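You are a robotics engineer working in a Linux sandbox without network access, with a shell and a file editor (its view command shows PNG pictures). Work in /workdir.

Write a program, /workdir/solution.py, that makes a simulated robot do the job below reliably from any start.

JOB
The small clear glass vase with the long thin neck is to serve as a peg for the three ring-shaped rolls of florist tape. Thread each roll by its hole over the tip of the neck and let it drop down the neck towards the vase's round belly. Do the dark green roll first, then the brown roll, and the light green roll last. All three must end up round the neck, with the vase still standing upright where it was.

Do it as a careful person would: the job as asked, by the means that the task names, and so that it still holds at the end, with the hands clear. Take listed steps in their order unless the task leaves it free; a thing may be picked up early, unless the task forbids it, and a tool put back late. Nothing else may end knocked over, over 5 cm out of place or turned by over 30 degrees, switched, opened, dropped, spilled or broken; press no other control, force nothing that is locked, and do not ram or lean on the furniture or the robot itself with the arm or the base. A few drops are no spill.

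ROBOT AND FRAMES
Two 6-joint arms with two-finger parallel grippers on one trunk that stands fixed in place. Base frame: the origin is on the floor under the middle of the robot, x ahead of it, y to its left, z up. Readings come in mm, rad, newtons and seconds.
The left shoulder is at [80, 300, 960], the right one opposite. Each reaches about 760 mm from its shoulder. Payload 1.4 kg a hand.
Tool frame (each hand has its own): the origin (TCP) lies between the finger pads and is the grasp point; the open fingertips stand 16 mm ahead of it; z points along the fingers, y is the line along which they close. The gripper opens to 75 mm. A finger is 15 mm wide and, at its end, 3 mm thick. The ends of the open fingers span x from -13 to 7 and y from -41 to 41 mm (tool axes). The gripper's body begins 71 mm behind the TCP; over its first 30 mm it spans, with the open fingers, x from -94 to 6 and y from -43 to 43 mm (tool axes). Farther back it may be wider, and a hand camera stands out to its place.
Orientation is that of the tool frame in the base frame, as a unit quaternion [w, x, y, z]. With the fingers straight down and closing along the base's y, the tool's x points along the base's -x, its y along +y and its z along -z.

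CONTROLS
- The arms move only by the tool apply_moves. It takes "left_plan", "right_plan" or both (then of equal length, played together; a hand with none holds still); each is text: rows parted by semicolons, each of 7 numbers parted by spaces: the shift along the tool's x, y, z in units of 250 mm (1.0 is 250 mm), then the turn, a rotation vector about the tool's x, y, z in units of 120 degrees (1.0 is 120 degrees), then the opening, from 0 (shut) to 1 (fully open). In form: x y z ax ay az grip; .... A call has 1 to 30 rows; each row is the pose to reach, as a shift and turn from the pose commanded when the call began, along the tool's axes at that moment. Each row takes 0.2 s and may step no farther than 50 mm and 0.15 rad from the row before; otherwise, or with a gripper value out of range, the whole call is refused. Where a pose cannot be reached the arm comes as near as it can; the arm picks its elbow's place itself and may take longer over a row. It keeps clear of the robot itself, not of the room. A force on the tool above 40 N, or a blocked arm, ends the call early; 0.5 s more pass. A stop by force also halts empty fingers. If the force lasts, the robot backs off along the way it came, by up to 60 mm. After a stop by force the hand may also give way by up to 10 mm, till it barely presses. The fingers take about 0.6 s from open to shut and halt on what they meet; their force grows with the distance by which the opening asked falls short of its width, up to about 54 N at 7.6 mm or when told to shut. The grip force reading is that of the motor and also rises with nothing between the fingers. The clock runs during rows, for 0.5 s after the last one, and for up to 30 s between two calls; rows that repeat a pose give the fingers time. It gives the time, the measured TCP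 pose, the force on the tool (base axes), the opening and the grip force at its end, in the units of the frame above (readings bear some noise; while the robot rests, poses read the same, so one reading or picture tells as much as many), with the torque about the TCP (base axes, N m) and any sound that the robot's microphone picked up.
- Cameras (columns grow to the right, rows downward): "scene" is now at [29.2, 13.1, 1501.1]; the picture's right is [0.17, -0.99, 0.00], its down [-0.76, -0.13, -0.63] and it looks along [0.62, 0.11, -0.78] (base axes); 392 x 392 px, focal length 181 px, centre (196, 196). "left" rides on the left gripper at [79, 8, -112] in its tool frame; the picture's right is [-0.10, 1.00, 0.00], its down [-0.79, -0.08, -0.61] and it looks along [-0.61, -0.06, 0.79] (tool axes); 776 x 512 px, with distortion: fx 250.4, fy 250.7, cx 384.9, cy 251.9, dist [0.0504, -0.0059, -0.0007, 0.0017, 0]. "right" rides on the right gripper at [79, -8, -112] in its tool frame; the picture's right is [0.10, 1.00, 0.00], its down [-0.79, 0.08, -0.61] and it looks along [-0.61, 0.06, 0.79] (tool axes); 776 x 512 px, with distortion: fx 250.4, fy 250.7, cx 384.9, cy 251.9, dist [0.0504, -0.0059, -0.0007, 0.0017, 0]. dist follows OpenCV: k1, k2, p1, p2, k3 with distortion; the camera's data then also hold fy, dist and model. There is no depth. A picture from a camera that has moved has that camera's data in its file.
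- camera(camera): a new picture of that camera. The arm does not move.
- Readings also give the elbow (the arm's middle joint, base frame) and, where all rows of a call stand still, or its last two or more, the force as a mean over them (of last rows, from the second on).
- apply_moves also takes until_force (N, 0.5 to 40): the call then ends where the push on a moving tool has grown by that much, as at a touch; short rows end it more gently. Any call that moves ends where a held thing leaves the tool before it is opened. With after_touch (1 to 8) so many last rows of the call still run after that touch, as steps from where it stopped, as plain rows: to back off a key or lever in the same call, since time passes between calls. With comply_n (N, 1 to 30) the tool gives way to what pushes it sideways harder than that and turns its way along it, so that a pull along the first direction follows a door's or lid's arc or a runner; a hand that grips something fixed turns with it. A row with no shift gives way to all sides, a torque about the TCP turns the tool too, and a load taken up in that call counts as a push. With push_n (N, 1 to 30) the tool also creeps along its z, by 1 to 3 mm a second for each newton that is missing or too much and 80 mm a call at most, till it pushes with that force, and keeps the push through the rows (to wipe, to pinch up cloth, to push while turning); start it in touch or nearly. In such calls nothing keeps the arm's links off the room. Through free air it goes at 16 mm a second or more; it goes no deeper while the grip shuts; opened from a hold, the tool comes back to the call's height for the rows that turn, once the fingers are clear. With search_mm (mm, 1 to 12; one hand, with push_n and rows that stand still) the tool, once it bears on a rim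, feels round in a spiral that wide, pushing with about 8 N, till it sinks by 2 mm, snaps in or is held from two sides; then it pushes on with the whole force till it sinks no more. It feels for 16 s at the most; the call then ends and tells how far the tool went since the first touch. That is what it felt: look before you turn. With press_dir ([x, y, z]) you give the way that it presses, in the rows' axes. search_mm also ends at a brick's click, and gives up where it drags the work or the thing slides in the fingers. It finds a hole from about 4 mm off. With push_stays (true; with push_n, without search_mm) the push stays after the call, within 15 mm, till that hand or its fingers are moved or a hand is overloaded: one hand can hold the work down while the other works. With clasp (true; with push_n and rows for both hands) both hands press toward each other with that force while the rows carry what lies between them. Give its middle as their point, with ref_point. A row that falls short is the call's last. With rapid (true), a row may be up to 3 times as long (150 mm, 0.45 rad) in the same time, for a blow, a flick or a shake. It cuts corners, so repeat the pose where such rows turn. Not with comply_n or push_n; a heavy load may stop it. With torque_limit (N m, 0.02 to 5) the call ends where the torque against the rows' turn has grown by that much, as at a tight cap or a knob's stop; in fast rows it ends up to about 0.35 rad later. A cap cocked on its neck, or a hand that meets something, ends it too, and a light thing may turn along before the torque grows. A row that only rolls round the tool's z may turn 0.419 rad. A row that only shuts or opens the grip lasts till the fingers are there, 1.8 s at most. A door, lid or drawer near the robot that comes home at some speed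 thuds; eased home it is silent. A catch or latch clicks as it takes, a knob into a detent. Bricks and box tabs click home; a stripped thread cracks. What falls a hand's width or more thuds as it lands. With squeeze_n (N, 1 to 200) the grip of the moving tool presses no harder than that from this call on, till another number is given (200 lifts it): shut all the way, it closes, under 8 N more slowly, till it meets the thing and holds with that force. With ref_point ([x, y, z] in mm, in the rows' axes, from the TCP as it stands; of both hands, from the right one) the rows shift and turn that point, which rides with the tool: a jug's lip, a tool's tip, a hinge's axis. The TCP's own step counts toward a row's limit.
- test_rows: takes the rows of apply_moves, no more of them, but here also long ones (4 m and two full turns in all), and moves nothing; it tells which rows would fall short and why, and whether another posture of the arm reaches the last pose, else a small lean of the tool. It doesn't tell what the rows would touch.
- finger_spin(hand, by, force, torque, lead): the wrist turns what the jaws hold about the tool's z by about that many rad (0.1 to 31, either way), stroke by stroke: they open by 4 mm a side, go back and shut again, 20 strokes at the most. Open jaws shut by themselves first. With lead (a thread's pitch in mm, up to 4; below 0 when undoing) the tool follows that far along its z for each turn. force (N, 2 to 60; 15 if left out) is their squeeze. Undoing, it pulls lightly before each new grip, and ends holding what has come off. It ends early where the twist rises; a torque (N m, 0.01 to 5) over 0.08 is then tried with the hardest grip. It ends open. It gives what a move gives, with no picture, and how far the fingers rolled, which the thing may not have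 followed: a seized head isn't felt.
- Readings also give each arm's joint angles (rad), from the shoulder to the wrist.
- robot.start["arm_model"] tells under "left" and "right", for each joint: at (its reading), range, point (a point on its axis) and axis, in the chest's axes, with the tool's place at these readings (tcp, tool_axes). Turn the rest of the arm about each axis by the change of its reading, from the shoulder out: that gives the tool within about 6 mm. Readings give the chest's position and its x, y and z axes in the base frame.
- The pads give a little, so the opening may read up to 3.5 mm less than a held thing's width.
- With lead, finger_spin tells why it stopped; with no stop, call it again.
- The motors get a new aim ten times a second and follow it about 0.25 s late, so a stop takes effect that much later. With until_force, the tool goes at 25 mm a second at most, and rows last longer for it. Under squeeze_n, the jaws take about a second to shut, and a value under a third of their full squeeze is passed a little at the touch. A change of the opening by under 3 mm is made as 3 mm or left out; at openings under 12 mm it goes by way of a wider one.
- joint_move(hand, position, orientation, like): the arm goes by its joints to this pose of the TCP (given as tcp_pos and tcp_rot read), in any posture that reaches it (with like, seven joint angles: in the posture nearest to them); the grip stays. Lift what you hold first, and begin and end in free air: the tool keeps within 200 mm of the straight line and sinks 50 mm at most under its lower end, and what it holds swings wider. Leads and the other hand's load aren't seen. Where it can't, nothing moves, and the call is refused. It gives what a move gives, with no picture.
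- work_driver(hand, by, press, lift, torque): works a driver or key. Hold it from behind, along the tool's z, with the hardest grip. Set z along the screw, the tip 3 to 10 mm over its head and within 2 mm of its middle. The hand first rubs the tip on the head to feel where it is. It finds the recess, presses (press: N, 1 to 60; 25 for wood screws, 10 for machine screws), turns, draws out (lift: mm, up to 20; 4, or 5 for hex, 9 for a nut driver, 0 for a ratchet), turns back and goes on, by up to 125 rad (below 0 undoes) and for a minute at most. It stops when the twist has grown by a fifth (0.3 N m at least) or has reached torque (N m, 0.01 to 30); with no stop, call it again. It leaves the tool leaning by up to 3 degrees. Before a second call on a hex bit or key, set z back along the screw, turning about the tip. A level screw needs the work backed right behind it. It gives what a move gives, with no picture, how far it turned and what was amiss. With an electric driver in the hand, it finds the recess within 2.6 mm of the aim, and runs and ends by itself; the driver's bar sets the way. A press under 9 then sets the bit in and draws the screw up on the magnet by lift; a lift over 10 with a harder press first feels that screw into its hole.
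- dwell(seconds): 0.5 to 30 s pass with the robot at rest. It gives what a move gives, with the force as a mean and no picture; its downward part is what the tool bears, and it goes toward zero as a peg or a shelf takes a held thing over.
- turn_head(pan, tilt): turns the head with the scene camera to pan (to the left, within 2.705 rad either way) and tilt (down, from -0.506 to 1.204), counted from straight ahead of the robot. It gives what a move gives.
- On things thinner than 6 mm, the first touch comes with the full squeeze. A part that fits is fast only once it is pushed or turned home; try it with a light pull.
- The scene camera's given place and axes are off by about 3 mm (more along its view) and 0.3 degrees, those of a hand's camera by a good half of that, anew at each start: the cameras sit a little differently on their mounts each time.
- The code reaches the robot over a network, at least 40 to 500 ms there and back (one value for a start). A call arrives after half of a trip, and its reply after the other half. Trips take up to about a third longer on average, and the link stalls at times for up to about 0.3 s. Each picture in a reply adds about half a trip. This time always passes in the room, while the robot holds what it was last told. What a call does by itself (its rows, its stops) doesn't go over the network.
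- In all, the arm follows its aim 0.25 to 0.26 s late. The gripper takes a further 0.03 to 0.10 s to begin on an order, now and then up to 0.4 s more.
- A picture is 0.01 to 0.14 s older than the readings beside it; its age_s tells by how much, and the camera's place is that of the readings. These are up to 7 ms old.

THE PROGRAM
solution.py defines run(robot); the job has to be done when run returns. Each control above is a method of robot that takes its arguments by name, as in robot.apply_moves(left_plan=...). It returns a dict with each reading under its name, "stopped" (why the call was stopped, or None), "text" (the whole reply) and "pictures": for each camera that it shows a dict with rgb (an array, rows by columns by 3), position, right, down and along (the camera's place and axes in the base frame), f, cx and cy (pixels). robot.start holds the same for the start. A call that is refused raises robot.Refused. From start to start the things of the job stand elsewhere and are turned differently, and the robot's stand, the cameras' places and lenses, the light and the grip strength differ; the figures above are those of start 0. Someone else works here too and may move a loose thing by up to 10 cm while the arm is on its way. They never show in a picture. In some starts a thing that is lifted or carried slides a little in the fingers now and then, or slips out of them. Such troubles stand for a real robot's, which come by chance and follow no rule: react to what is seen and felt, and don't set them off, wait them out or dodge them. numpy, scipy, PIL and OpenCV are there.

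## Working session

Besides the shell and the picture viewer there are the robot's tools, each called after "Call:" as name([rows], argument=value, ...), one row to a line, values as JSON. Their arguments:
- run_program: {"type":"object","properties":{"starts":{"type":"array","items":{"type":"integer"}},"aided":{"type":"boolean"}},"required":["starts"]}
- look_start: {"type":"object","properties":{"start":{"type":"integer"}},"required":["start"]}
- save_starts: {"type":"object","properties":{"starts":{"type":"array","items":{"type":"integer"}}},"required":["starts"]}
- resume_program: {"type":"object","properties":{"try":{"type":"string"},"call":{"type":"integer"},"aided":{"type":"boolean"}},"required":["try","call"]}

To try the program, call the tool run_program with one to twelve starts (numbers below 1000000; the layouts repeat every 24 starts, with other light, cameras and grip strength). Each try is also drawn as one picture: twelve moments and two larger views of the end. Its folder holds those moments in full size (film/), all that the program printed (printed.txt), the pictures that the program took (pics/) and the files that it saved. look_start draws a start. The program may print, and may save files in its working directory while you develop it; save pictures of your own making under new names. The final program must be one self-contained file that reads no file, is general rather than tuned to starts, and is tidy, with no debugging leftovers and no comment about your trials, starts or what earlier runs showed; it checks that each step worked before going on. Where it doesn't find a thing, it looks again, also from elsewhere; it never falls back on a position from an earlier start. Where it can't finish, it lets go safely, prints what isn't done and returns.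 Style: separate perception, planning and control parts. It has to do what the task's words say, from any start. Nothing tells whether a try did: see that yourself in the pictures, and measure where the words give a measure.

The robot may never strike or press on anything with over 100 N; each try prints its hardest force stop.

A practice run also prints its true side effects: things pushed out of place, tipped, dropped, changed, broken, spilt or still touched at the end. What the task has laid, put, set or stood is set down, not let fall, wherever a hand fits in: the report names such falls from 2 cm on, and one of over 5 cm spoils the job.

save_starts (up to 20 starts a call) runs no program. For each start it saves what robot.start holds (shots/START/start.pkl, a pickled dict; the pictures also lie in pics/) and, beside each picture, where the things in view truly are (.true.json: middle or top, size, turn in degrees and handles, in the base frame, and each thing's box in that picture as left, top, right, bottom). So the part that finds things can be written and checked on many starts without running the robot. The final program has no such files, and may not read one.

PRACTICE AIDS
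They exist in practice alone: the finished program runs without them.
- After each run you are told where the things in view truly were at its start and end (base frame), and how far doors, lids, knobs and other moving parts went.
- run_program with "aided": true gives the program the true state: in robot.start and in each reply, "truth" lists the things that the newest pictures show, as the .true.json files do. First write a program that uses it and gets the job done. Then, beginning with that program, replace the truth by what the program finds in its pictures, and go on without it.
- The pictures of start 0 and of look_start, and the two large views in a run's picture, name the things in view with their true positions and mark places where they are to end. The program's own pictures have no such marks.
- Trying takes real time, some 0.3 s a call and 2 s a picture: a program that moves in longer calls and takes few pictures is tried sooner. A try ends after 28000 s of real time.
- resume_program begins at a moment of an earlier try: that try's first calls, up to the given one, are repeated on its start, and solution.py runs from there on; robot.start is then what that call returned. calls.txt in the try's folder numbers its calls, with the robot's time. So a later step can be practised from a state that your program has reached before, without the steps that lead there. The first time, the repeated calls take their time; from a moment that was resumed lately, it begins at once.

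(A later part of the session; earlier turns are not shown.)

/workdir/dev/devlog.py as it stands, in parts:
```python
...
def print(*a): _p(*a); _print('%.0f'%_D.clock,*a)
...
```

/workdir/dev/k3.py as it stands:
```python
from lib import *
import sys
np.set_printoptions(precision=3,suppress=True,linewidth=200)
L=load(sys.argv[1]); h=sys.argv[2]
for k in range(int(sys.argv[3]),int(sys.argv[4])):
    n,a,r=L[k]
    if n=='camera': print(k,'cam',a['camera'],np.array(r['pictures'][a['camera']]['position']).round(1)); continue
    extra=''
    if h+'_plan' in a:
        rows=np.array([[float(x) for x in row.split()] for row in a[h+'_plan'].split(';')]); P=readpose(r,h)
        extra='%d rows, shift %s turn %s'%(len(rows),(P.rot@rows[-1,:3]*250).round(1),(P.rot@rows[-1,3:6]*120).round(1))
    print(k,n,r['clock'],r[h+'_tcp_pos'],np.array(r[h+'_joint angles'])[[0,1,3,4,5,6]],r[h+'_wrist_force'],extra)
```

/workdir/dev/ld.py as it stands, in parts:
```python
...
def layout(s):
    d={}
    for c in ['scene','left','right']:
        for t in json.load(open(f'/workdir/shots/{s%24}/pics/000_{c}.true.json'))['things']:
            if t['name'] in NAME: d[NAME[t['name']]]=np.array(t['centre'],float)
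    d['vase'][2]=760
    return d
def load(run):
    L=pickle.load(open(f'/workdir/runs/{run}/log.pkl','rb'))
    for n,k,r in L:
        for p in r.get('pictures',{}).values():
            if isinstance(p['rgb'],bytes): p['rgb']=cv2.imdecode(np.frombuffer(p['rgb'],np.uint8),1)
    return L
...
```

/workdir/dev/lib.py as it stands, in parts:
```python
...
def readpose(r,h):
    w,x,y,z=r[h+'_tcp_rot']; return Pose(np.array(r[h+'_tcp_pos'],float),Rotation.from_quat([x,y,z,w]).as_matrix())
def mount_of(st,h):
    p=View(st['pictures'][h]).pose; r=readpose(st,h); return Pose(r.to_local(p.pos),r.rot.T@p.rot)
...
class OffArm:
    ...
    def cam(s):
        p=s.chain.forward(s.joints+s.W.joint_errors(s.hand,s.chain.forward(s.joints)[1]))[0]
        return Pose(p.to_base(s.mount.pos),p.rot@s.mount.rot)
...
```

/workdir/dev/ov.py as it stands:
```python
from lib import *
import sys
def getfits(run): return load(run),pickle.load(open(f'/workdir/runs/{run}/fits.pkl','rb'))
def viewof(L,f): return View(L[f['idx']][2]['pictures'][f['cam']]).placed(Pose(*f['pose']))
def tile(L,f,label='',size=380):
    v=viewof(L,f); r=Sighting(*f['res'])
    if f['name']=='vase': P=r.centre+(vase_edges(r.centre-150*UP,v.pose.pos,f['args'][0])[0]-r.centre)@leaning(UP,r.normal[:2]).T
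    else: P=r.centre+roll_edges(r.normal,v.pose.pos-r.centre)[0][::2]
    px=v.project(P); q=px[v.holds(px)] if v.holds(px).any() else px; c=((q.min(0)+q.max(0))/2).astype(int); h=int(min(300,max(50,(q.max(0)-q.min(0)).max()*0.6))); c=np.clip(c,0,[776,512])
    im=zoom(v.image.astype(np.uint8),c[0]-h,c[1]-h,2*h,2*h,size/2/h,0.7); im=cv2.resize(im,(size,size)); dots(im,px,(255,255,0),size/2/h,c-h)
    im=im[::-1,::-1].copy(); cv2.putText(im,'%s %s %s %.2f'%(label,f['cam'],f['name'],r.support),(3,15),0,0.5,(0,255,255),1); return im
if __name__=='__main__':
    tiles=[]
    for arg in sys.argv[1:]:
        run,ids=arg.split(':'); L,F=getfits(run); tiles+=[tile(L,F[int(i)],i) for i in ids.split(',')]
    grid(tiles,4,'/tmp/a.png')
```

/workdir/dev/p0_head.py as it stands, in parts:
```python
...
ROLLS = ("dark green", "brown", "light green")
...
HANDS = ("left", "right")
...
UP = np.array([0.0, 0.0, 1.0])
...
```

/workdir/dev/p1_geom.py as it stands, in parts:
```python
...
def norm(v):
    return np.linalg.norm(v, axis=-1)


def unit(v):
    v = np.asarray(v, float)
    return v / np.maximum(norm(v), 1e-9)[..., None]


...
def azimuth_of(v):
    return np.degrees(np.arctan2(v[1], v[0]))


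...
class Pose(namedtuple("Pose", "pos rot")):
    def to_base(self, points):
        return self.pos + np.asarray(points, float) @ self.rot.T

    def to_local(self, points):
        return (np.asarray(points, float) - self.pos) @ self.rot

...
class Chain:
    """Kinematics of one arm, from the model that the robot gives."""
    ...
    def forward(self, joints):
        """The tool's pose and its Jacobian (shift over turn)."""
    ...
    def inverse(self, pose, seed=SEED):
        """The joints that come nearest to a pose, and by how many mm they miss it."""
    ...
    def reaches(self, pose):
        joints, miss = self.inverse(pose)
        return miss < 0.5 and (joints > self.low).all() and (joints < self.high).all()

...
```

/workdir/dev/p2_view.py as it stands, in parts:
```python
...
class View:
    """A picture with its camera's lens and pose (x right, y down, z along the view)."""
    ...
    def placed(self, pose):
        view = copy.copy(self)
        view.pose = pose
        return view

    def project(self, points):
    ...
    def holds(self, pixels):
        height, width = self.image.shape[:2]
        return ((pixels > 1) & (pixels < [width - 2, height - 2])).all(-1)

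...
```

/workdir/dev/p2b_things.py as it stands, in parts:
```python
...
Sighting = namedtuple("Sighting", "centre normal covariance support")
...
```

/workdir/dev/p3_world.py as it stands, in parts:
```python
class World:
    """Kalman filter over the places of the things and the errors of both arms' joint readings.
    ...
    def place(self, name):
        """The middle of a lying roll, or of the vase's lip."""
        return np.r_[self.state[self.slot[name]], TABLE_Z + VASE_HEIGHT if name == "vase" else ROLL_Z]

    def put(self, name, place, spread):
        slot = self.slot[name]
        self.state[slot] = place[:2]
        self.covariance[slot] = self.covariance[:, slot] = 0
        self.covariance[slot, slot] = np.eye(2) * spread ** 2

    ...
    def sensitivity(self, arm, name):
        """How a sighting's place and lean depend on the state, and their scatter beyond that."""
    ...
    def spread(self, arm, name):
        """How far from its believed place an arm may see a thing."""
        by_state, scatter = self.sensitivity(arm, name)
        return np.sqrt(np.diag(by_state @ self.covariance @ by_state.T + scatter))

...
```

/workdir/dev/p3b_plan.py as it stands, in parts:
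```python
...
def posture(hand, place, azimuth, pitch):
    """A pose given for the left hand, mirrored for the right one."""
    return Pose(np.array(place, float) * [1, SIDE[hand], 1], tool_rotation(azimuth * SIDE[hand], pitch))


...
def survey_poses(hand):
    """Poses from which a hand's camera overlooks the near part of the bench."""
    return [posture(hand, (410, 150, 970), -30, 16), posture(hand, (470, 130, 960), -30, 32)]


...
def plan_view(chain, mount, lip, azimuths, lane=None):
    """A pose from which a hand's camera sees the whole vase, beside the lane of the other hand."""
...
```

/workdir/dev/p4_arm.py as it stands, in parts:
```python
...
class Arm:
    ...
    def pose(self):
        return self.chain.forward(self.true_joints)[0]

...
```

```bash
cd /workdir/dev; python3 k3.py 014_start214 right 63 76; sed -n 1,26p ../runs/014_start214/trace.txt | cut -c1-150; python3 - <<'E'
from lib import *
L=load('014_start214')
print(L[57][1]); print(L[57][2]['text']); print(L[71][1])
for k in (56,70):
    print([ (t['name'],t['centre']) for t in L[k][2]['truth'] if 'tape' in t['name']])
im=np.hstack([L[k][2]['pictures']['right']['rgb'][::-1,::-1] for k in (56,70)])
cv2.imwrite('/tmp/a.png',im[...,::-1])
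E
```

```text
63 apply_moves 125.1 [425.2, -181.4, 852.5] [ 0.3    0.124  2.517 -0.401  1.546  0.03 ] [-1.0, -0.7, 2.4] 8 rows, shift [  -4.6   -0.4 -132.2] turn [-0.1  0.2  0.2]
64 cam right [ 296.1 -229.3  859.8]
65 apply_moves 127.0 [425.5, -177.8, 792.7] [ 0.309  0.38   2.564 -0.7    1.55   0.035] [1.0, -0.8, 3.1] 5 rows, shift [  2.5   5.5 -60.2] turn [ 0.   0.  -0.6]
66 apply_moves 128.3 [425.9, -177.4, 792.3] [ 0.314  0.386  2.566 -0.712  1.559  0.038] [-1.8, -1.5, 2.2] 3 rows, shift [5.6 2.1 3.7] turn [ 0.2 -0.8 -0. ]
67 apply_moves 129.5 [426.3, -177.3, 792.5] [ 0.314  0.386  2.564 -0.71   1.559  0.038] [-1.3, -0.5, 0.7] 3 rows, shift [-1.3 -0.1 -1.4] turn [-0.1  0.5  0. ]
68 apply_moves 130.8 [426.7, -177.2, 791.8] [ 0.314  0.387  2.562 -0.71   1.559  0.038] [-1.0, -1.1, 1.6] 3 rows, shift [ 0.1  0.3 -0.1] turn [0. 0. 0.]
69 apply_moves 132.0 [429.6, -176.3, 796.4] [ 0.314  0.377  2.557 -0.705  1.559  0.038] [1.4, -0.4, -3.1] 3 rows, shift [4.2 1.7 9.9] turn [ 0.5 -1.5  0. ]
70 cam right [ 300.6 -224.1  802.1]
71 apply_moves 134.3 [456.0, -166.6, 782.6] [ 0.316  0.497  2.438 -0.707  1.56   0.04 ] [-2.8, -0.8, 1.8] 7 rows, shift [ 23.6   8.  -22.3] turn [-0.5  1.4  0.2]
72 apply_moves 136.6 [456.3, -166.8, 781.8] [ 0.316  0.501  2.436 -0.709  1.559  0.04 ] [-2.4, -0.3, 2.1] 6 rows, shift [0. 0. 0.] turn [0. 0. 0.]
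73 apply_moves 138.2 [458.2, -166.4, 806.6] [ 0.314  0.405  2.421 -0.597  1.559  0.04 ] [-0.8, -0.2, -2.9] 5 rows, shift [ 3.5  1.1 34.6] turn [ 0.5 -1.5 -0. ]
74 cam right [ 329.3 -214.2  812.6]
75 apply_moves 141.0 [457.8, -166.1, 983.1] [ 0.316 -0.031  2.077  0.187  1.559  0.038] [0.6, -0.3, -2.3] 9 rows, shift [  2.2   0.8 178.8] turn [ 0. -0. -0.]
18.8 find_rolls ('dark green', array([ 466., -174.])) ('light green', array([632.,  78.])) ('brown', array([540., -48.]))
23.9   fit 3 sight left light green sup 0.67 d [  7.2 -11.   29. ] n [-3.9  1.8] err [ 10.2 -17.   29. ]
23.9   fit 4 sight left dark green sup 0.59 d [-3.9 -3.2 -4.5] n [-0.8  1.1] err [-0.9 -9.2 -4.5]
23.9   fit 5 sight left brown sup 0.41 d [-10.    8.2   6.5] n [-0.7  0.2] err [-8.   1.2  6.5]
26.8   fit 9 sight left light green sup 0.65 d [-0.4  1.5  1.7] n [-0.8  0.5] err [-3.6 -1.3  1.7]
26.8   fit 10 sight left brown sup 0.55 d [ 5.4 -3.6 -2.1] n [-0.5  0.8] err [ 1.8 -6.8 -2.1]
26.8   fit 11 sight left dark green sup 0.55 d [ 1.9 -3.5 -0.3] n [-0.5  1.1] err [ 3.3 -8.3 -0.3]
36.5   fit 15 sight right light green sup 0.77 d [14.   7.5 19. ] n [-1.4 -2.6] err [ 7.9  7.  19. ]
36.5   fit 16 sight right dark green sup 0.67 d [-7.1  5.3 -2.8] n [-0.3 -0.4] err [-6.5  0.6 -2.8]
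36.5   fit 17 sight right brown sup 0.67 d [ 2.   2.5 -2.7] n [-0.1 -0.3] err [-2.9 -1.1 -2.7]
39.4   fit 21 sight right light green sup 0.74 d [ 4.2 -4.6  0.3] n [-0.3 -0.2] err [-2.7 -6.4  0.3]
39.4   fit 22 sight right brown sup 0.65 d [ 2.8 -1.2 -1.4] n [-0.3 -0.3] err [-3.1 -4.2 -1.4]
39.4   fit 23 sight right dark green sup 0.16 d [-1.9 -1.2  0.5] n [0.1 0.3] err [-6.1 -4.4  0.5]
80.7   fit 24 sight left vase sup 0.60 d [-3.7 -5.3 -4.3] n [0.5 0.5] err [ -8.7 -10.3  -4.3]
94.0   fit 25 sight right vase sup 0.66 d [ 1.7 10.2 -0.8] n [-0.  -0.1] err [-5.5  2.1 -0.8]
99.9 choose_grasp dark green right 50 tilt 2.0
106.3   fit 26 sight right dark green sup 0.58 d [-1.6 -1.8  0.5] n [ 0. -0.] err [-5.5 -4.4  0.5]
108.6 settle right miss [-0.4  0.1 -2.1] [-0.2  0.4  0.1] F [-2.6, -0.7, 1.2] call 55
108.6   fit 27 sight right dark green sup 0.46 d [ 0.5 -0.1  1.6] n [0.1 0.2] err [-3.8 -3.4  1.6]
110.8 STOPPED stopped in row 7 (right hand): the force on the tool passed its limit at 40 N (the readings are from after the stop); the commanded pose
110.8 Trouble with the dark green roll: the right arm stopped: stopped in row 7 (right hand): the force on the tool passed its limit at 40 N (the read
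118.6 find_rolls ('dark green', array([ 466., -174.])) ('light green', array([632.,  78.])) ('brown', array([540., -48.]))
118.6 choose_grasp dark green right 50 tilt 2.0
125.1   fit 28 sight right dark green sup 0.57 d [-8.3  4.2  0.3] n [ 0.1 -0. ] err [-5.3 -1.8  0.3]
132.0 settle right miss [ 1.5 -0.5  2.7] [ 0.1 -0.4 -0.2] F [1.4, -0.4, -3.1] call 69
132.0   fit 29 sight right dark green sup 0.45 d [0.3 0.2 1.2] n [ 0. -0.] err [-3.3 -1.8  1.2]
{'right_plan': '-0.002634 -0.000176 0.009075 0.000050 -0.000091 0.000067 1.000000; -0.009424 -0.000662 0.033972 0.000185 -0.000338 0.000249 1.000000; -0.020013 -0.001169 0.063620 0.000357 -0.001361 0.000478 1.000000; -0.016907 -0.001894 0.090740 0.000679 0.004422 0.000903 1.000000; -0.024726 -0.002268 0.112464 0.000807 0.003672 0.001068 1.000000; -0.027494 -0.002406 0.120428 0.000854 0.003398 0.001129 1.000000; -0.027494 -0.002406 0.120428 0.000854 0.003398 0.001129 1.000000'}
clock: 110.8
left_tcp_pos: [344.0, 501.6, 1037.4]
left_tcp_rot: [0.542, -0.27, 0.772, 0.194]
left_wrist_force: [0.4, 0.4, -0.6]
left_moment: [0.02, -0.01, -0.01]
left_grip_width: 75.0
left_grasp_force: 0.1
left_joint angles: [-0.572, -0.529, 0.0, 2.45, -0.007, 1.67, 0.028]
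left_elbow: [-35.0, 238.9, 1187.9]
right_tcp_pos: [449.5, -171.0, 781.9]
right_tcp_rot: [0.427, -0.134, 0.89, 0.087]
right_wrist_force: [1.6, 0.3, -0.4]
right_moment: [0.04, 0.0, 0.03]
right_grip_width: 75.0
right_grasp_force: 0.2
right_joint angles: [0.304, 0.482, 0.0, 2.464, -0.705, 1.534, 0.023]
right_elbow: [196.0, -257.9, 1194.0]
right joints allow a turn about the tool's z of: [2.094, -2.094]
chest position: [0.0, 0.1, 960.1]
chest axes: [[1.0, 0.0, 0.0], [0.0, 1.0, 0.0], [0.0, 0.0, 1.0]]
head pan, tilt: [0.002, 0.85]
stops so far: 1, the hardest at 40 N
stopped in row 7 (right hand): the force on the tool passed its limit at 40 N (the readings are from after the stop); the commanded pose is now the measured one
{'right_plan': '0.005799 -0.000276 0.010381 0.000033 0.002426 -0.000047 1.000000; 0.022487 -0.001067 0.038732 0.000123 0.009052 -0.000175 1.000000; 0.019009 -0.000973 0.070065 -0.000077 0.010436 -0.000422 1.000000; 0.014311 -0.000831 0.101650 -0.000301 0.011211 -0.000674 1.000000; 0.010781 -0.000723 0.124761 -0.000466 0.011778 -0.000859 1.000000; 0.009612 -0.000688 0.133237 -0.000526 0.011986 -0.000927 1.000000; 0.009612 -0.000688 0.133237 -0.000526 0.011986 -0.000927 1.000000'}
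[('dark green florist tape', [463.0, -168.0, 766.0]), ('florist tape', [538.0, -41.0, 766.0]), ('light green florist tape', [629.0, 84.0, 766.0])]
[('dark green florist tape', [463.0, -168.0, 766.0]), ('florist tape', [538.0, -41.0, 766.0]), ('light green florist tape', [629.0, 84.0, 766.0])]
```

View /tmp/a.png

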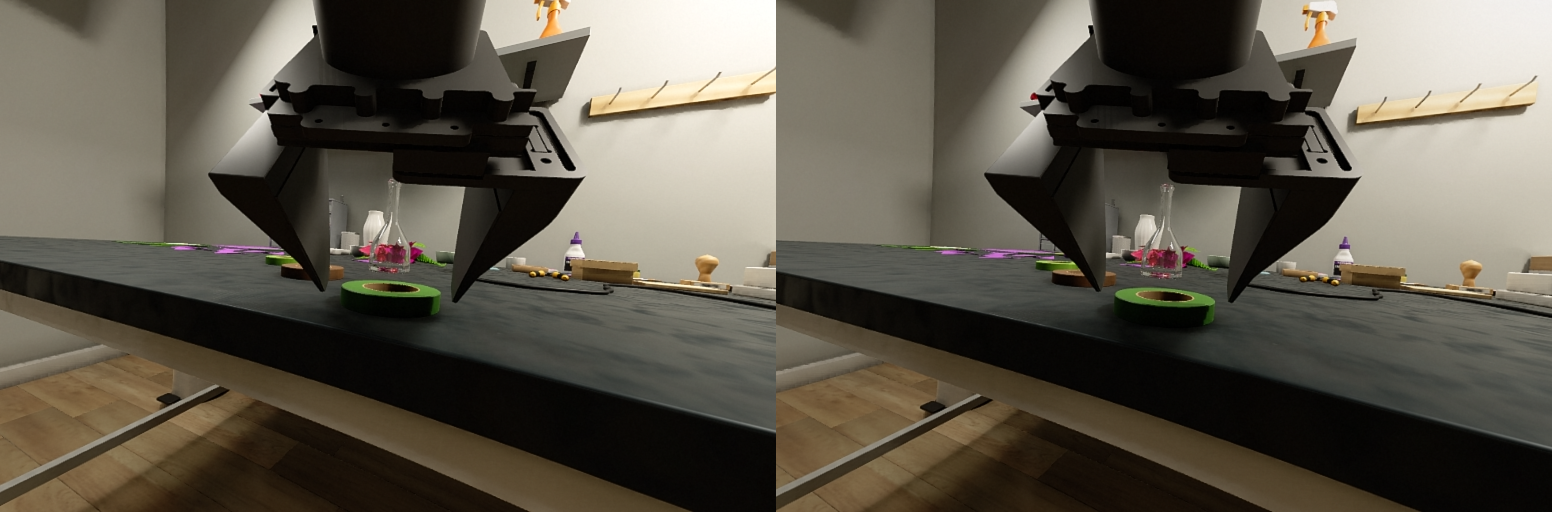

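```bash
cd /workdir; grep -B2 -H 'REJECTED\|isn.t where' runs/01[24]_*/trace.txt | grep -v 012_start205 | grep 'fit\|REJ\|Troub' | cut -c6-175; cat > dev/stats.py <<'E'
import sys,glob,pickle,re,numpy as np,collections
S=collections.defaultdict(list)
for pat in sys.argv[1:]:
  for d in sorted(glob.glob('/workdir/runs/'+pat+'*')):
    F=pickle.load(open(d+'/fits.pkl','rb'))
    for i,f in enumerate(F):
        if f['who'] in('<lambda>',): continue
        k=(f['who'],'vase%d'%f['args'][0] if f['name']=='vase' else 'roll')
        S[k].append((f['res'][3],d.split('/')[-1]+':%d'%i))
for k in sorted(S):
    v=sorted(S[k]); a=np.array([x[0] for x in v])
    print(k,len(a),np.percentile(a,[0,5,25,50,100]).round(2),[x[1] for x in v[:3]])
E
python3 dev/stats.py 014_
```

```text
014_start205/trace.txt-177.7   fit 35 sight right vase sup 0.59 d [-0.4 -3.3 -2.3] n [-1.  -0.3] err [ 2.3 -2.9 -2.3]
014_start205/trace.txt-177.7   fit 36 sight left vase sup 0.22 d [1.5 5.4 5.7] n [0.6 0.1] err [3.7 4.3 5.7]
014_start205/trace.txt:177.7 Trouble with the dark green roll: the vase isn't where it was.
014_start214/trace.txt-244.1   fit 65 sight right vase sup 0.52 d [ 4.5  0.1 -3.5] n [-2.3 -0.6] err [-0.6 -3.6 -3.5]
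014_start214/trace.txt:244.1 learn REJECTED vase
014_start214/trace.txt:244.1 Trouble with the brown roll: the vase isn't where it was.
014_start214/trace.txt-295.6   fit 66 sight left vase sup 0.52 d [-3.  -0.7 -2.4] n [0.3 0.6] err [-5.  -5.7 -2.4]
014_start214/trace.txt-313.2   fit 67 sight right vase sup 0.60 d [ 1.1  7.6 -5.8] n [-1.3 -1.7] err [-2.5  2.4 -5.8]
014_start214/trace.txt:313.2 learn REJECTED vase
('check_hold', 'roll') 597 [0.43 0.5  0.55 0.61 0.73] ['014_start209:29', '014_start209:30', '014_start209:28']
('is_on_neck', 'roll') 36 [0.49 0.52 0.59 0.64 0.74] ['014_start218:77', '014_start212:78', '014_start213:180']
('is_on_neck', 'vase1') 12 [0.5  0.5  0.53 0.55 0.67] ['014_start214:55', '014_start213:60', '014_start215:47']
('is_on_neck', 'vase2') 12 [0.46 0.48 0.51 0.56 0.66] ['014_start214:92', '014_start213:179', '014_start210:82']
('is_on_neck', 'vase3') 12 [0.51 0.51 0.52 0.56 0.66] ['014_start210:111', '014_start217:100', '014_start214:122']
('offset_from_lip', 'roll') 117 [0.35 0.42 0.51 0.56 0.67] ['014_start214:91', '014_start209:69', '014_start216:81']
('offset_from_lip', 'vase0') 54 [0.43 0.46 0.56 0.59 0.75] ['014_start214:41', '014_start211:50', '014_start212:52']
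('offset_from_lip', 'vase1') 72 [0.21 0.32 0.5  0.53 0.73] ['014_start211:79', '014_start212:75', '014_start205:88']
('offset_from_lip', 'vase2') 64 [0.23 0.37 0.49 0.52 0.67] ['014_start212:104', '014_start211:102', '014_start205:118']
('sight', 'roll') 238 [0.   0.35 0.53 0.61 0.78] ['014_start218:11', '014_start210:5', '014_start215:17']
('sight', 'vase0') 53 [0.17 0.45 0.56 0.6  0.73] ['014_start205:24', '014_start205:36', '014_start205:25']
('sight', 'vase1') 33 [0.45 0.46 0.51 0.53 0.67] ['014_start212:64', '014_start211:62', '014_start214:74']
('sight', 'vase2') 26 [0.46 0.47 0.52 0.53 0.66] ['014_start211:91', '014_start209:80', '014_start213:195']
```

```bash
cd /workdir/dev; python3 ov.py 014_start205:24,25,36 014_start214:65,67,41 014_start211:79 014_start212:104; grep -v check_hold ../runs/014_start205/trace.txt | sed -n 14,32p | cut -c1-150; python3 k3.py 014_start205 left 20 45
```

```text
75.6   fit 24 sight left vase sup 0.17 d [ 2.5  8.6 -5.4] n [-0.4  0.4] err [-1.5 10.6 -5.4]
120.9   fit 25 sight left vase sup 0.39 d [14.   0.2 11. ] n [1.7 0.8] err [10.  -0.8 11. ]
135.9   fit 26 sight right vase sup 0.64 d [-9.8  5.5 -3.7] n [ 0.6 -0.3] err [-0.6  4.7 -3.7]
143.1 choose_grasp dark green right 50 tilt 12.0
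150.2   fit 27 sight right dark green sup 0.61 d [2.2 3.4 0.8] n [-0.2 -0.5] err [-0.9 -1.8  0.8]
154.2 settle right miss [-0.3 -0.4 -1.3] [-0.   0.1 -0. ] F [-2.3, 0.1, 2.2] call 59
154.2   fit 28 sight right dark green sup 0.49 d [2.8 0.8 0.7] n [-0.4 -0.4] err [ 0.1 -3.9  0.7]
156.8 settle right miss [-0.3  1.   0.4] [ 0.  -0.2  0.1] F [-3.2, -1.1, 2.5] call 61
159.4 grip right 66.7 call 62
177.7   fit 35 sight right vase sup 0.59 d [-0.4 -3.3 -2.3] n [-1.  -0.3] err [ 2.3 -2.9 -2.3]
177.7   fit 36 sight left vase sup 0.22 d [1.5 5.4 5.7] n [0.6 0.1] err [3.7 4.3 5.7]
177.7 Trouble with the dark green roll: the vase isn't where it was.
194.2 find_rolls ('light green', array([606., -30.])) ('brown', array([492.,   0.]))
222.1   fit 37 sight left vase sup 0.53 d [ 3.3 -2.3  7.5] n [-1.2  1.1] err [-0.7 -6.3  7.5]
244.8   fit 38 sight right vase sup 0.59 d [-0.7  6.2 -0.3] n [-0.1 -0.6] err [-1.  -0.2 -0.3]
269.4   fit 42 sight right vase sup 0.52 d [3.  0.  0.3] n [-0.7 -0.4] err [ 1.7 -3.7  0.3]
273.5   fit 43 sight left vase sup 0.59 d [ 6.1 -7.7  5.3] n [-0.9 -0.3] err [  5.  -11.8   5.3]
278.9 settle right miss [-0.5  0.8  0.3] [-0.2 -0.1  0.1] F [-10.0, -3.0, -0.8] call 115
285.9   fit 47 offset_from_lip right vase sup 0.63 d [-1.2 -0.4  1.6] n [ 0.2 -0.1] err [ 0.1 -4.2  1.8]
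20 apply_moves 54.2 [335.9, 506.1, 1012.3] [-0.576 -0.469  2.426  0.08   1.714  0.021] [2.0, 0.0, 2.3] 
21 cam right [ 387.1 -211.5  997.7]
22 apply_moves 58.7 [335.8, 506.1, 1012.1] [-0.576 -0.469  2.428  0.08   1.714  0.023] [1.2, 0.3, 0.7] 
23 apply_moves 67.5 [622.3, 37.1, 944.2] [ 0.389  1.044  0.536  0.838  1.307 -0.318] [5.4, -2.2, 3.5] 30 rows, shift [-467.7 -300.5  -29.4] turn [  0.3  22.9 -86. ]
24 apply_moves 68.9 [618.5, 30.9, 934.7] [ 0.398  1.07   0.513  0.857  1.302 -0.319] [3.8, -2.1, 1.9] 3 rows, shift [-1.9 -6.  -2.9] turn [ 0.   0.2 -0.8]
25 cam left [531.3 134.4 964.1]
26 dwell 70.6 [618.4, 30.9, 934.5] [ 0.4    1.07   0.515  0.855  1.302 -0.319] [5.8, -1.6, 1.9] 
27 cam left [531.3 134.4 964. ]
28 dwell 72.3 [618.3, 30.8, 934.4] [ 0.4    1.07   0.515  0.855  1.302 -0.319] [5.7, -3.2, 2.3] 
29 cam left [531.2 134.4 963.9]
30 dwell 74.0 [618.3, 30.8, 934.2] [ 0.4    1.07   0.515  0.855  1.302 -0.319] [4.9, -2.9, 2.3] 
31 cam left [531.2 134.4 963.7]
32 dwell 75.6 [618.3, 31.1, 934.1] [ 0.4    1.07   0.515  0.855  1.302 -0.319] [4.5, -2.1, 2.7] 
33 apply_moves 82.5 [341.9, 506.4, 1015.0] [-0.569 -0.447  2.398  0.089  1.707  0.019] [3.0, 0.9, 1.2] 30 rows, shift [-488.9 -246.6 -107. ] turn [  1.2 -22.9  85.9]
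34 apply_moves 83.8 [337.2, 507.6, 1013.7] [-0.578 -0.459  2.412  0.087  1.712  0.024] [2.3, 2.1, 1.9] 3 rows, shift [-4.8  1.3 -1.8] turn [ 0.1 -0.2  0.8]
35 apply_moves 88.8 [559.7, 237.8, 951.7] [ 0.03   0.576  1.264  0.787  1.127 -0.635] [-5.2, 0.4, -1.7] 21 rows, shift [-272.5 -229.8  -36.3] turn [ -2.5  28.5 -84.8]
36 cam left [472.  337.3 991.4]
37 dwell 90.4 [559.7, 237.8, 951.7] [ 0.03   0.576  1.264  0.787  1.127 -0.635] [-6.4, -0.2, -1.1] 
38 cam left [472.1 337.3 991.4]
39 dwell 92.1 [559.8, 237.7, 951.8] [ 0.03   0.576  1.264  0.787  1.127 -0.635] [-4.3, 0.1, -1.1] 
40 cam left [472.2 337.2 991.4]
41 dwell 93.7 [559.8, 237.6, 951.8] [ 0.03   0.576  1.262  0.787  1.127 -0.635] [-4.2, -0.2, -1.0] 
42 cam left [472.2 337.2 991.4]
43 dwell 95.4 [559.9, 237.6, 951.8] [ 0.03   0.578  1.262  0.787  1.127 -0.635] [-5.6, 0.1, -0.3] 
44 apply_moves 100.4 [337.5, 507.0, 1012.6] [-0.578 -0.459  2.416  0.084  1.709  0.017] [2.6, 1.1, 1.7] 21 rows, shift [-283.5 -199.5  -89.4] turn [  2.9 -27.9  84.9]
```

View /tmp/a.png

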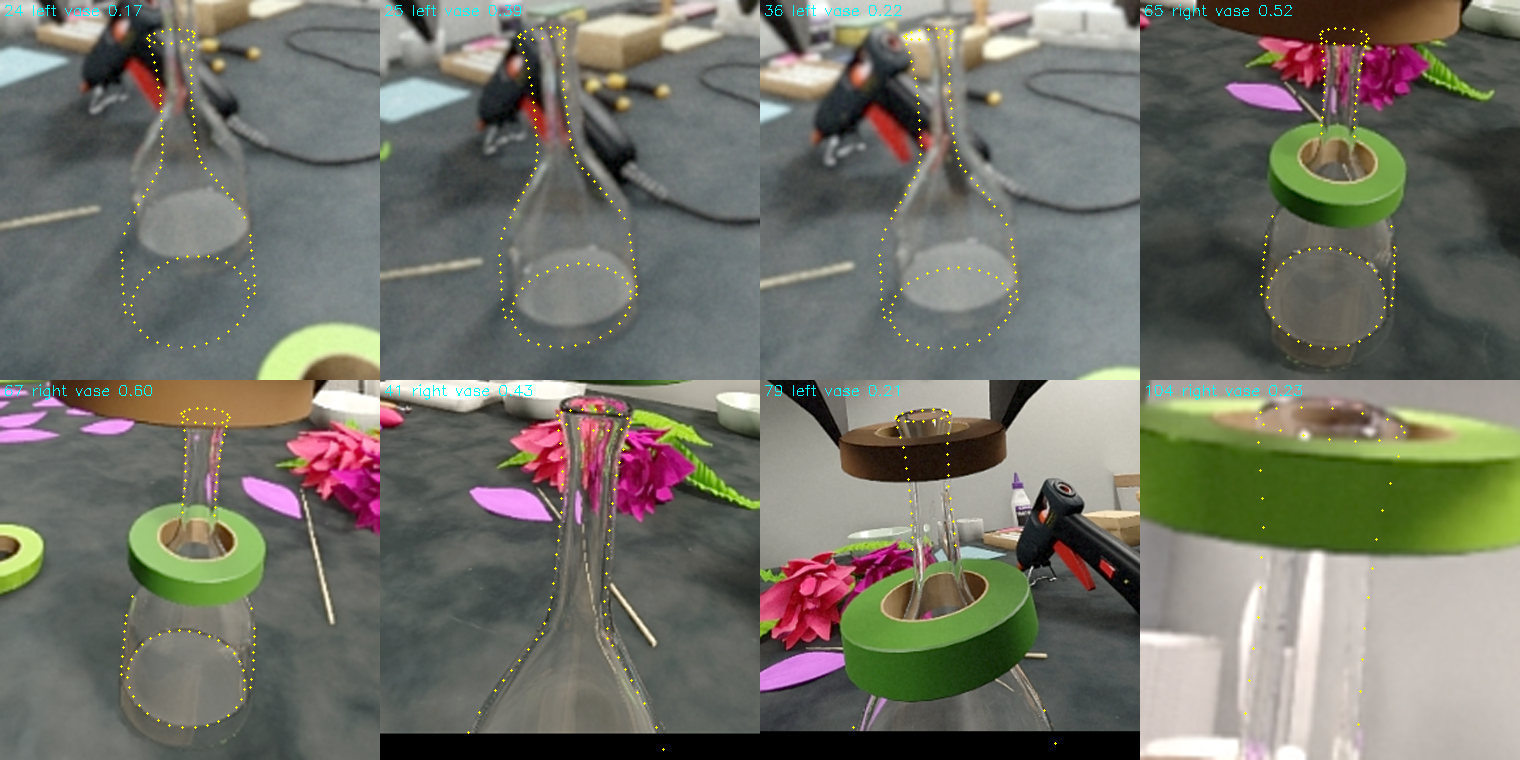

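```bash
cd /workdir/dev; head -14 ../runs/014_start205/trace.txt | cut -c1-150; cat > k4.py <<'E'
# collect sightings (camera frame) with truth, for offline model fitting
from ov import *
import glob,os
out={}
for d in sorted(glob.glob('/workdir/runs/014_*')):
    run=os.path.basename(d); L,F=getfits(run); st=L[0][2]; rows=[]
    C={h:Chain(st,h) for h in HANDS}
    for i,f in enumerate(F):
        if f['who'] not in('sight','is_on_neck','offset_from_lip') or f['truth'] is None: continue
        r=Sighting(*f['res']); h=f['cam']
        if r.support<0.42 or (f['name']!='vase' and f['who']!='sight'): continue
        j=max(k for k in range(f['idx']) if L[k][0]!='camera'); m=L[j][2]
        q=C[h].inverse(readpose(m,h),np.array(m[h+'_joint angles'])[Chain.JOINTS])[0]
        jp=[k for k in range(j+1) if L[k][0]=='apply_moves' and h+'_plan' in L[k][1]]
        qprev=np.array(L[jp[-2]][2][h+'_joint angles'])[Chain.JOINTS] if len(jp)>1 else q
        P=Pose(*f['pose']); R=P.rot
        rows.append(dict(i=i,hand=h,name=f['name'],who=f['who'],q=q,qprev=qprev,local=P.to_local(r.centre),n=r.normal@R,cov=r.covariance,R=R,truth=f['truth'],mount=mount_of(st,h),held=m[h+'_grip_width']<70,believed=r.centre))
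    out[run]=(dict((k,st[k]) for k in('arm_model','chest position','chest axes')),rows)
pickle.dump(out,open('sightings.pkl','wb'))
for run in['014_start205','014_start213']:
  st,rows=out[run]
  for h in HANDS:
    C=Chain(st,h); last=None
    for r in rows:
        if r['hand']!=h: continue
        p=C.forward(r['q'])[0]; cam=Pose(p.to_base(r['mount'].pos),p.rot@r['mount'].rot)
        e=cam.to_base(r['local'])-r['truth']; n=cam.rot@r['n']; a=unit(cam.rot[:,2]*[1,1,0]); s=np.cross(UP,a)
        if last is not None and norm(r['q']-last[0])<0.02 and last[1]==r['name']: continue
        last=r['q'],r['name']
        if r['i']<75: print(run[-3:],h,r['i'],r['name'][:5],r['q'].round(2),'pitch %.0f'%np.degrees(np.arccos(-p.rot[2,2])),'dist %.0f'%norm(r['local']),'err ahead/side/up',np.array([e@a,e@s,e[2]]).round(0),'lean',np.degrees([n@a,n@s]).round(1))
E
python3 k4.py
```

```text
14.1 find_rolls ('dark green', array([ 594., -168.])) ('light green', array([606., -30.])) ('brown', array([492.,   0.]))
19.5   fit 3 sight left light green sup 0.71 d [ -8.1   7.2 -27.5] n [ 1.9 -2.9] err [-12.1  13.2 -27.5]
19.5   fit 4 sight left brown sup 0.64 d [ 7.4 -3.4 -2.1] n [ 0.5 -0.5] err [ 2.4  2.6 -2.1]
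19.5   fit 5 sight left dark green sup 0.30 d [-5.8  1.  -1.8] n [-0.1 -0.1] err [-9.8  5.  -1.8]
22.5   fit 9 sight left light green sup 0.71 d [5.9 2.4 1.5] n [ 0.3 -0.8] err [4.5 5.3 1.5]
22.5   fit 10 sight left brown sup 0.62 d [4.  0.  0.9] n [ 0.4 -0.4] err [4.8 1.7 0.9]
22.5   fit 11 sight left dark green sup 0.61 d [ 7.4 -3.3 -2.4] n [ 0.7 -0.3] err [ 2.8  1.3 -2.4]
32.6   fit 15 sight right light green sup 0.77 d [ 6.  -4.1  7.8] n [-1.  -1.6] err [ 7.4 -2.4  7.8]
32.6   fit 16 sight right brown sup 0.70 d [ 0.3  5.2 -2.1] n [-0.3 -0.5] err [ 2.5  4.8 -2.1]
32.6   fit 17 sight right dark green sup 0.67 d [ 1.9 -3.2 -0.5] n [-0.4 -0.1] err [-1.  -1.3 -0.5]
35.6   fit 21 sight right light green sup 0.76 d [-0.2 -0.9  2.1] n [-0.3 -0.5] err [-0.2 -0.8  2.1]
35.6   fit 22 sight right brown sup 0.68 d [ 0.6  2.9 -0.5] n [-0.3 -0.5] err [ 1.1  3.1 -0.5]
35.6   fit 23 sight right dark green sup 0.66 d [ 0.3 -1.2 -0. ] n [-0.2 -0.2] err [-2.6 -1.5 -0. ]
75.6   fit 24 sight left vase sup 0.17 d [ 2.5  8.6 -5.4] n [-0.4  0.4] err [-1.5 10.6 -5.4]
205 left 3 light [ 0.4  0.3  1.5  1.1  1.5 -0.1] pitch 15 dist 480 err ahead/side/up [-19.   4. -32.] lean [ 3.6 -1.2]
205 left 4 brown [ 0.4  0.3  1.5  1.1  1.5 -0.1] pitch 15 dist 405 err ahead/side/up [-19.   7. -25.] lean [ 4. -1.]
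205 left 9 light [ 0.4  0.4  1.6  0.7  1.5 -0.1] pitch 28 dist 418 err ahead/side/up [-17.  11. -30.] lean [ 4.1 -1.5]
205 left 10 brown [ 0.4  0.4  1.6  0.7  1.5 -0.1] pitch 28 dist 344 err ahead/side/up [-16.  12. -24.] lean [ 4.  -1.6]
205 left 11 dark  [ 0.4  0.4  1.6  0.7  1.5 -0.1] pitch 28 dist 501 err ahead/side/up [-19.  10. -40.] lean [ 4.3 -1.4]
205 left 37 vase [ 0.4  1.   0.6  0.8  1.4 -0.2] pitch 43 dist 297 err ahead/side/up [-10.   8. -21.] lean [ 1.8 -0.2]
205 left 43 vase [ 0.3  1.   0.6  0.9  1.2 -0.4] pitch 44 dist 327 err ahead/side/up [ -2.   7. -22.] lean [ 2.7 -0.3]
205 right 15 light [ 0.4  0.3  1.5  1.1  1.5 -0.1] pitch 15 dist 441 err ahead/side/up [ 2. -5.  4.] lean [-1.3 -0.8]
205 right 16 brown [ 0.4  0.3  1.5  1.1  1.5 -0.1] pitch 15 dist 397 err ahead/side/up [ 8. -1.  2.] lean [-1.1 -0.7]
205 right 17 dark  [ 0.4  0.3  1.5  1.1  1.5 -0.1] pitch 15 dist 399 err ahead/side/up [-2. -2.  0.] lean [-1.1 -0.5]
205 right 21 light [ 0.4  0.3  1.6  0.7  1.5 -0.1] pitch 33 dist 384 err ahead/side/up [ 3. -2.  6.] lean [-1.4 -1.3]
205 right 22 brown [ 0.4  0.3  1.6  0.7  1.5 -0.1] pitch 33 dist 344 err ahead/side/up [9. 3. 5.] lean [-1.5 -1.4]
205 right 23 dark  [ 0.4  0.3  1.6  0.7  1.5 -0.1] pitch 33 dist 340 err ahead/side/up [-2.  2.  1.] lean [-1.4 -1.3]
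205 right 26 vase [ 0.1  0.9  0.7  0.8  1.1 -0.5] pitch 48 dist 269 err ahead/side/up [4. 2. 3.] lean [-1.1 -1.4]
205 right 27 dark  [ 0.2  0.5  2.  -0.2  1.6  0. ] pitch 51 dist 208 err ahead/side/up [0. 5. 4.] lean [-1.4 -2.2]
205 right 28 dark  [ 0.2  0.7  1.9 -0.4  1.6  0. ] pitch 51 dist 174 err ahead/side/up [-0.  2.  4.] lean [-1.6 -2.2]
205 right 35 vase [0.3 0.7 1.1 0.5 1.6 0. ] pitch 47 dist 269 err ahead/side/up [4. 2. 3.] lean [-2.3 -1.8]
205 right 38 vase [ 0.1  0.9  0.7  0.9  1.  -0.5] pitch 48 dist 275 err ahead/side/up [3. 1. 3.] lean [-1.6 -1.4]
205 right 42 vase [0.3 0.7 1.1 0.5 1.6 0. ] pitch 47 dist 272 err ahead/side/up [4. 2. 4.] lean [-2.1 -2. ]
205 right 47 vase [0.3 1.  0.8 0.3 1.6 0. ] pitch 63 dist 150 err ahead/side/up [1. 6. 4.] lean [-1.4 -2.5]
205 right 53 vase [0.3 1.  0.8 0.2 1.6 0.1] pitch 63 dist 152 err ahead/side/up [-1.  3.  6.] lean [-1.4 -2.5]
205 right 59 vase [0.3 1.  0.9 0.1 1.6 0. ] pitch 63 dist 144 err ahead/side/up [-5.  0.  6.] lean [-1.6 -2.6]
205 right 63 brown [ 0.6  0.4  2.1 -0.3  1.6  0.1] pitch 51 dist 205 err ahead/side/up [1. 6. 3.] lean [-1.6 -2.3]
205 right 64 brown [ 0.6  0.6  2.1 -0.5  1.6  0. ] pitch 51 dist 174 err ahead/side/up [-1.  3.  3.] lean [-1.4 -2.3]
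205 right 71 vase [0.3 0.7 1.1 0.5 1.6 0.1] pitch 47 dist 267 err ahead/side/up [ 2. -1.  5.] lean [-2.1 -1.9]
213 left 3 light [ 0.4  0.3  1.5  1.1  1.5 -0.1] pitch 16 dist 381 err ahead/side/up [-1. -5.  2.] lean [-0.8  1.5]
213 left 4 brown [ 0.4  0.3  1.5  1.1  1.5 -0.1] pitch 16 dist 446 err ahead/side/up [10. -1.  5.] lean [-1.4  1.6]
213 left 5 dark  [ 0.4  0.3  1.5  1.1  1.5 -0.1] pitch 16 dist 520 err ahead/side/up [15. -1. 12.] lean [-1.3  2.2]
213 left 9 light [ 0.4  0.3  1.6  0.7  1.5 -0.1] pitch 33 dist 325 err ahead/side/up [ 0. -7.  1.] lean [-1.3  2.3]
213 left 10 dark  [ 0.4  0.3  1.6  0.7  1.5 -0.1] pitch 33 dist 475 err ahead/side/up [14. -5. 16.] lean [-1.8  2.8]
213 left 11 brown [ 0.4  0.3  1.6  0.7  1.5 -0.1] pitch 33 dist 390 err ahead/side/up [ 9. -5.  8.] lean [-1.8  2.4]
213 left 24 vase [ 0.4  1.   0.6  0.8  1.1 -0.5] pitch 49 dist 273 err ahead/side/up [ 3. -1. 10.] lean [-1.3  2.1]
213 left 36 vase [ 0.3  0.8  0.9  0.8  1.1 -0.5] pitch 49 dist 297 err ahead/side/up [ 4. -1. 10.] lean [-1.9  1.6]
213 right 15 brown [ 0.4  0.3  1.5  1.1  1.5 -0.1] pitch 15 dist 426 err ahead/side/up [-12.  13. -26.] lean [ 2.3 -0.3]
213 right 16 dark  [ 0.4  0.3  1.5  1.1  1.5 -0.1] pitch 15 dist 352 err ahead/side/up [ -8.   1. -13.] lean [ 2.9 -0.4]
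213 right 21 light [ 0.4  0.4  1.6  0.7  1.5 -0.2] pitch 29 dist 492 err ahead/side/up [-26.  13. -32.] lean [2.8 0.9]
213 right 22 brown [ 0.4  0.4  1.6  0.7  1.5 -0.2] pitch 29 dist 361 err ahead/side/up [-13.   1. -22.] lean [2.9 1.1]
213 right 23 dark  [ 0.4  0.4  1.6  0.7  1.5 -0.2] pitch 29 dist 286 err ahead/side/up [ -8. -10.  -9.] lean [3.  1.1]
213 right 25 vase [ 0.1  0.7  1.2  0.7  1.  -0.7] pitch 45 dist 271 err ahead/side/up [ -4.   6. -13.] lean [0.4 1.1]
213 right 26 dark  [ 0.3  0.3  2.3 -0.3  1.6 -0.1] pitch 47 dist 210 err ahead/side/up [ -5.  -5. -18.] lean [4.  3.1]
213 right 27 dark  [ 0.3  0.6  2.3 -0.5  1.6 -0.1] pitch 47 dist 178 err ahead/side/up [  0.  -2. -16.] lean [3.8 3.3]
213 right 28 dark  [ 0.3  0.6  2.3 -0.5  1.6 -0.1] pitch 47 dist 174 err ahead/side/up [  1.  -2. -16.] lean [3.8 3.2]
213 right 35 vase [ 0.3  0.5  1.5  0.5  1.6 -0.1] pitch 43 dist 270 err ahead/side/up [ -2.   2. -19.] lean [3.8 2.8]
213 right 40 vase [ 0.3  1.   0.7  0.6  1.6 -0.1] pitch 48 dist 151 err ahead/side/up [ -2.  -8. -11.] lean [3.3 3.6]
213 right 46 vase [ 0.3  1.   0.7  0.6  1.6 -0.1] pitch 48 dist 149 err ahead/side/up [  1. -10. -11.] lean [3.5 3.4]
213 right 52 vase [ 0.3  1.   0.7  0.6  1.6 -0.1] pitch 48 dist 150 err ahead/side/up [  2. -11. -11.] lean [3.4 3.3]
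213 right 58 vase [ 0.3  1.   0.8  0.5  1.6 -0.1] pitch 48 dist 144 err ahead/side/up [  6. -10. -16.] lean [3.2 3.1]
213 right 62 brown [ 0.5  0.6  1.9 -0.1  1.6 -0.1] pitch 47 dist 219 err ahead/side/up [ -4.  -7. -18.] lean [3.8 3. ]
213 right 63 brown [ 0.5  0.8  1.8 -0.2  1.6 -0.1] pitch 47 dist 176 err ahead/side/up [  1.  -4. -16.] lean [3.8 3. ]
213 right 70 vase [ 0.3  0.5  1.4  0.5  1.6 -0.1] pitch 43 dist 271 err ahead/side/up [ -4.  -2. -18.] lean [3.9 2.7]
```

```bash
cd /workdir/dev; cat ld.py | tail -15; cat > k5.py <<'E'
from lib import *
D=pickle.load(open('sightings.pkl','rb'))
st=D['014_start205'][0]
c=[r for run in D for r in D[run][1] if r['who']=='sight' and r['name']!='vase' and norm(r['local'])>300]
print(np.median([np.sqrt(np.diag(r['cov'])) for r in c],0))
L=load('014_start205'); mount=mount_of(L[0][2],'left'); V=View(L[0][2]['pictures']['left'])
class A: pass
a=A(); a.hand='left'; a.chain=Chain(st,'left')
def cam(p): return Pose(p.to_base(mount.pos),p.rot@mount.rot)
def evaluate(poses):
    out=[];seen=[]
    for lay in range(0,24,2):
        T=layout(lay); W=World()
        for k in ROLLS: W.put(k,T[k],6.)
        W.put('vase',T['vase'],0.1); n=0
        for p in poses:
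            a.joints=a.chain.inverse(p)[0]; v=V.placed(cam(p))
            for k in ROLLS:
                px=v.project(W.place(k))
                if not v.holds(px+[0,25]) or not v.holds(px-[0,25]): continue
                s=np.r_[W.place(k)-v.pose.pos,0,0]; cov=np.diag([.3,.3,.3,.012,.012])**2+np.outer(s,s)*0.011**2
                b,sc=W.sensitivity(a,k); S=b@W.covariance@b.T+sc+cov; W.covariance-=W.covariance@b.T@np.linalg.inv(S)@b@W.covariance; n+=1
        lip=W.place('vase'); p=plan_view(a.chain,mount,lip,azimuth_of(lip-np.array([80,-300,0]))-np.arange(85,39,-5))
        a.joints=a.chain.inverse(p)[0]; out.append(W.spread(a,'vase')[:3]); seen.append(n)
    return np.mean(out,0).round(1),np.mean(seen),[(a.chain.reaches(p),a.chain.inverse(p)[0][:4].round(1)) for p in poses]
P=lambda *x:posture('left',*x)
s1,s2=survey_poses('left')
print(evaluate([s1,s2]))
for extra in [P((560,200,975),-60,20),P((600,250,975),-75,20),P((640,300,975),-100,25),P((450,-130,975),-20,20),P((500,-60,975),-30,16),P((550,50,975),-30,10),P((620,100,975),-60,20),P((650,200,975),-80,28),P((350,200,870),-30,45),P((330,150,970),-25,25)]:
    print(extra.pos,evaluate([s1,s2,extra])[:2],evaluate([s1,extra]),evaluate([s2,extra])[:2])
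E
python3 k5.py
```

```text
            if isinstance(p['rgb'],bytes): p['rgb']=cv2.imdecode(np.frombuffer(p['rgb'],np.uint8),1)
    return L
def shots(run):
    L=load(run); out=[]; tag=None; last=L[0][2]
    for n,k,r in L[1:]:
        if n.startswith('note:'): tag=n[5:]
        if 'clock' in r: last=r
        if n=='camera': out.append((tag,k['camera'],r['pictures'][k['camera']],last))
    return L[0][2],out
def runs(*pats): return [p.split('/')[-2] for pat in pats for p in sorted(glob.glob(f'/workdir/runs/{pat}*/log.pkl'))]
def num(run): return int(run.split('start')[1])
def grid(tiles,cols,path):
    h,w=tiles[0].shape[:2]; W=np.zeros((h*((len(tiles)+cols-1)//cols),w*cols,3),np.uint8)
    for i,t in enumerate(tiles): W[h*(i//cols):h*(i//cols+1),w*(i%cols):w*(i%cols+1)]=t
    cv2.imwrite(path,W[...,::-1])
[2.2 2.4 3.1 0.  0. ]
(array([2.8, 4.3, 4.6]), np.float64(5.583333333333333), [(np.True_, array([0.4, 0.3, 1.5, 1.1])), (np.True_, array([0.4, 0.3, 1.6, 0.7]))])
[560. 200. 975.] (array([2.6, 4.3, 4. ]), np.float64(8.416666666666666)) (array([2.7, 4.5, 4.4]), np.float64(5.833333333333333), [(np.True_, array([0.4, 0.3, 1.5, 1.1])), (np.False_, array([0.2, 0.4, 1.5, 7. ]))]) (array([2.7, 4.5, 4.2]), np.float64(5.416666666666667))
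[600. 250. 975.] (array([2.5, 4.2, 3.5]), np.float64(8.583333333333334)) (array([2.6, 4.6, 3.8]), np.float64(6.0), [(np.True_, array([0.4, 0.3, 1.5, 1.1])), (np.False_, array([0.1, 0.7, 1. , 7.4]))]) (array([2.6, 4.3, 3.8]), np.float64(5.583333333333333))
[640. 300. 975.] (array([2.5, 4.1, 3.5]), np.float64(8.583333333333334)) (array([2.6, 4.5, 3.9]), np.float64(6.0), [(np.True_, array([0.4, 0.3, 1.5, 1.1])), (np.False_, array([-0.1,  0.7,  1. ,  7.5]))]) (array([2.5, 4.2, 3.8]), np.float64(5.583333333333333))
[ 450. -130.  975.] (array([2.7, 4. , 3.3]), np.float64(7.666666666666667)) (array([3. , 4.1, 3.7]), np.float64(5.083333333333333), [(np.True_, array([0.4, 0.3, 1.5, 1.1])), (np.False_, array([0.8, 0.8, 0.8, 7.3]))]) (array([2.8, 4.3, 3.5]), np.float64(4.666666666666667))
[500. -60. 975.] (array([2.7, 4.1, 3.5]), np.float64(7.583333333333333)) (array([2.9, 4.1, 3.8]), np.float64(5.0), [(np.True_, array([0.4, 0.3, 1.5, 1.1])), (np.False_, array([0.7, 0.8, 0.9, 7.3]))]) (array([2.9, 4.3, 3.7]), np.float64(4.583333333333333))
[550.  50. 975.] (array([2.7, 4.1, 3.7]), np.float64(7.833333333333333)) (array([2.9, 4.2, 4. ]), np.float64(5.25), [(np.True_, array([0.4, 0.3, 1.5, 1.1])), (np.False_, array([0.5, 0.7, 1. , 7.3]))]) (array([2.9, 4.4, 4. ]), np.float64(4.833333333333333))
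[620. 100. 975.] (array([2.6, 4.2, 3.3]), np.float64(7.833333333333333)) (array([2.7, 4.3, 3.6]), np.float64(5.25), [(np.True_, array([0.4, 0.3, 1.5, 1.1])), (np.False_, array([0.3, 0.8, 0.8, 7.4]))]) (array([2.7, 4.5, 3.5]), np.float64(4.833333333333333))
[650. 200. 975.] (array([2.5, 4.2, 3.2]), np.float64(8.416666666666666)) (array([2.7, 4.5, 3.5]), np.float64(5.833333333333333), [(np.True_, array([0.4, 0.3, 1.5, 1.1])), (np.False_, array([0.1, 0.8, 0.8, 7.5]))]) (array([2.6, 4.4, 3.4]), np.float64(5.416666666666667))
[350. 200. 870.] (array([2.6, 4.3, 4.2]), np.float64(8.583333333333334)) (array([2.8, 4.6, 5.7]), np.float64(6.0), [(np.True_, array([0.4, 0.3, 1.5, 1.1])), (np.True_, array([ 0.3, -0.2,  2.6, -0.1]))]) (array([2.7, 4.5, 4.5]), np.float64(5.583333333333333))
[330. 150. 970.] (array([2.7, 4.2, 4.2]), np.float64(8.583333333333334)) (array([3.1, 5. , 5.6]), np.float64(6.0), [(np.True_, array([0.4, 0.3, 1.5, 1.1])), (np.True_, array([ 0.5, -0.1,  2. ,  0.8]))]) (array([2.8, 4.4, 4.5]), np.float64(5.583333333333333))
```

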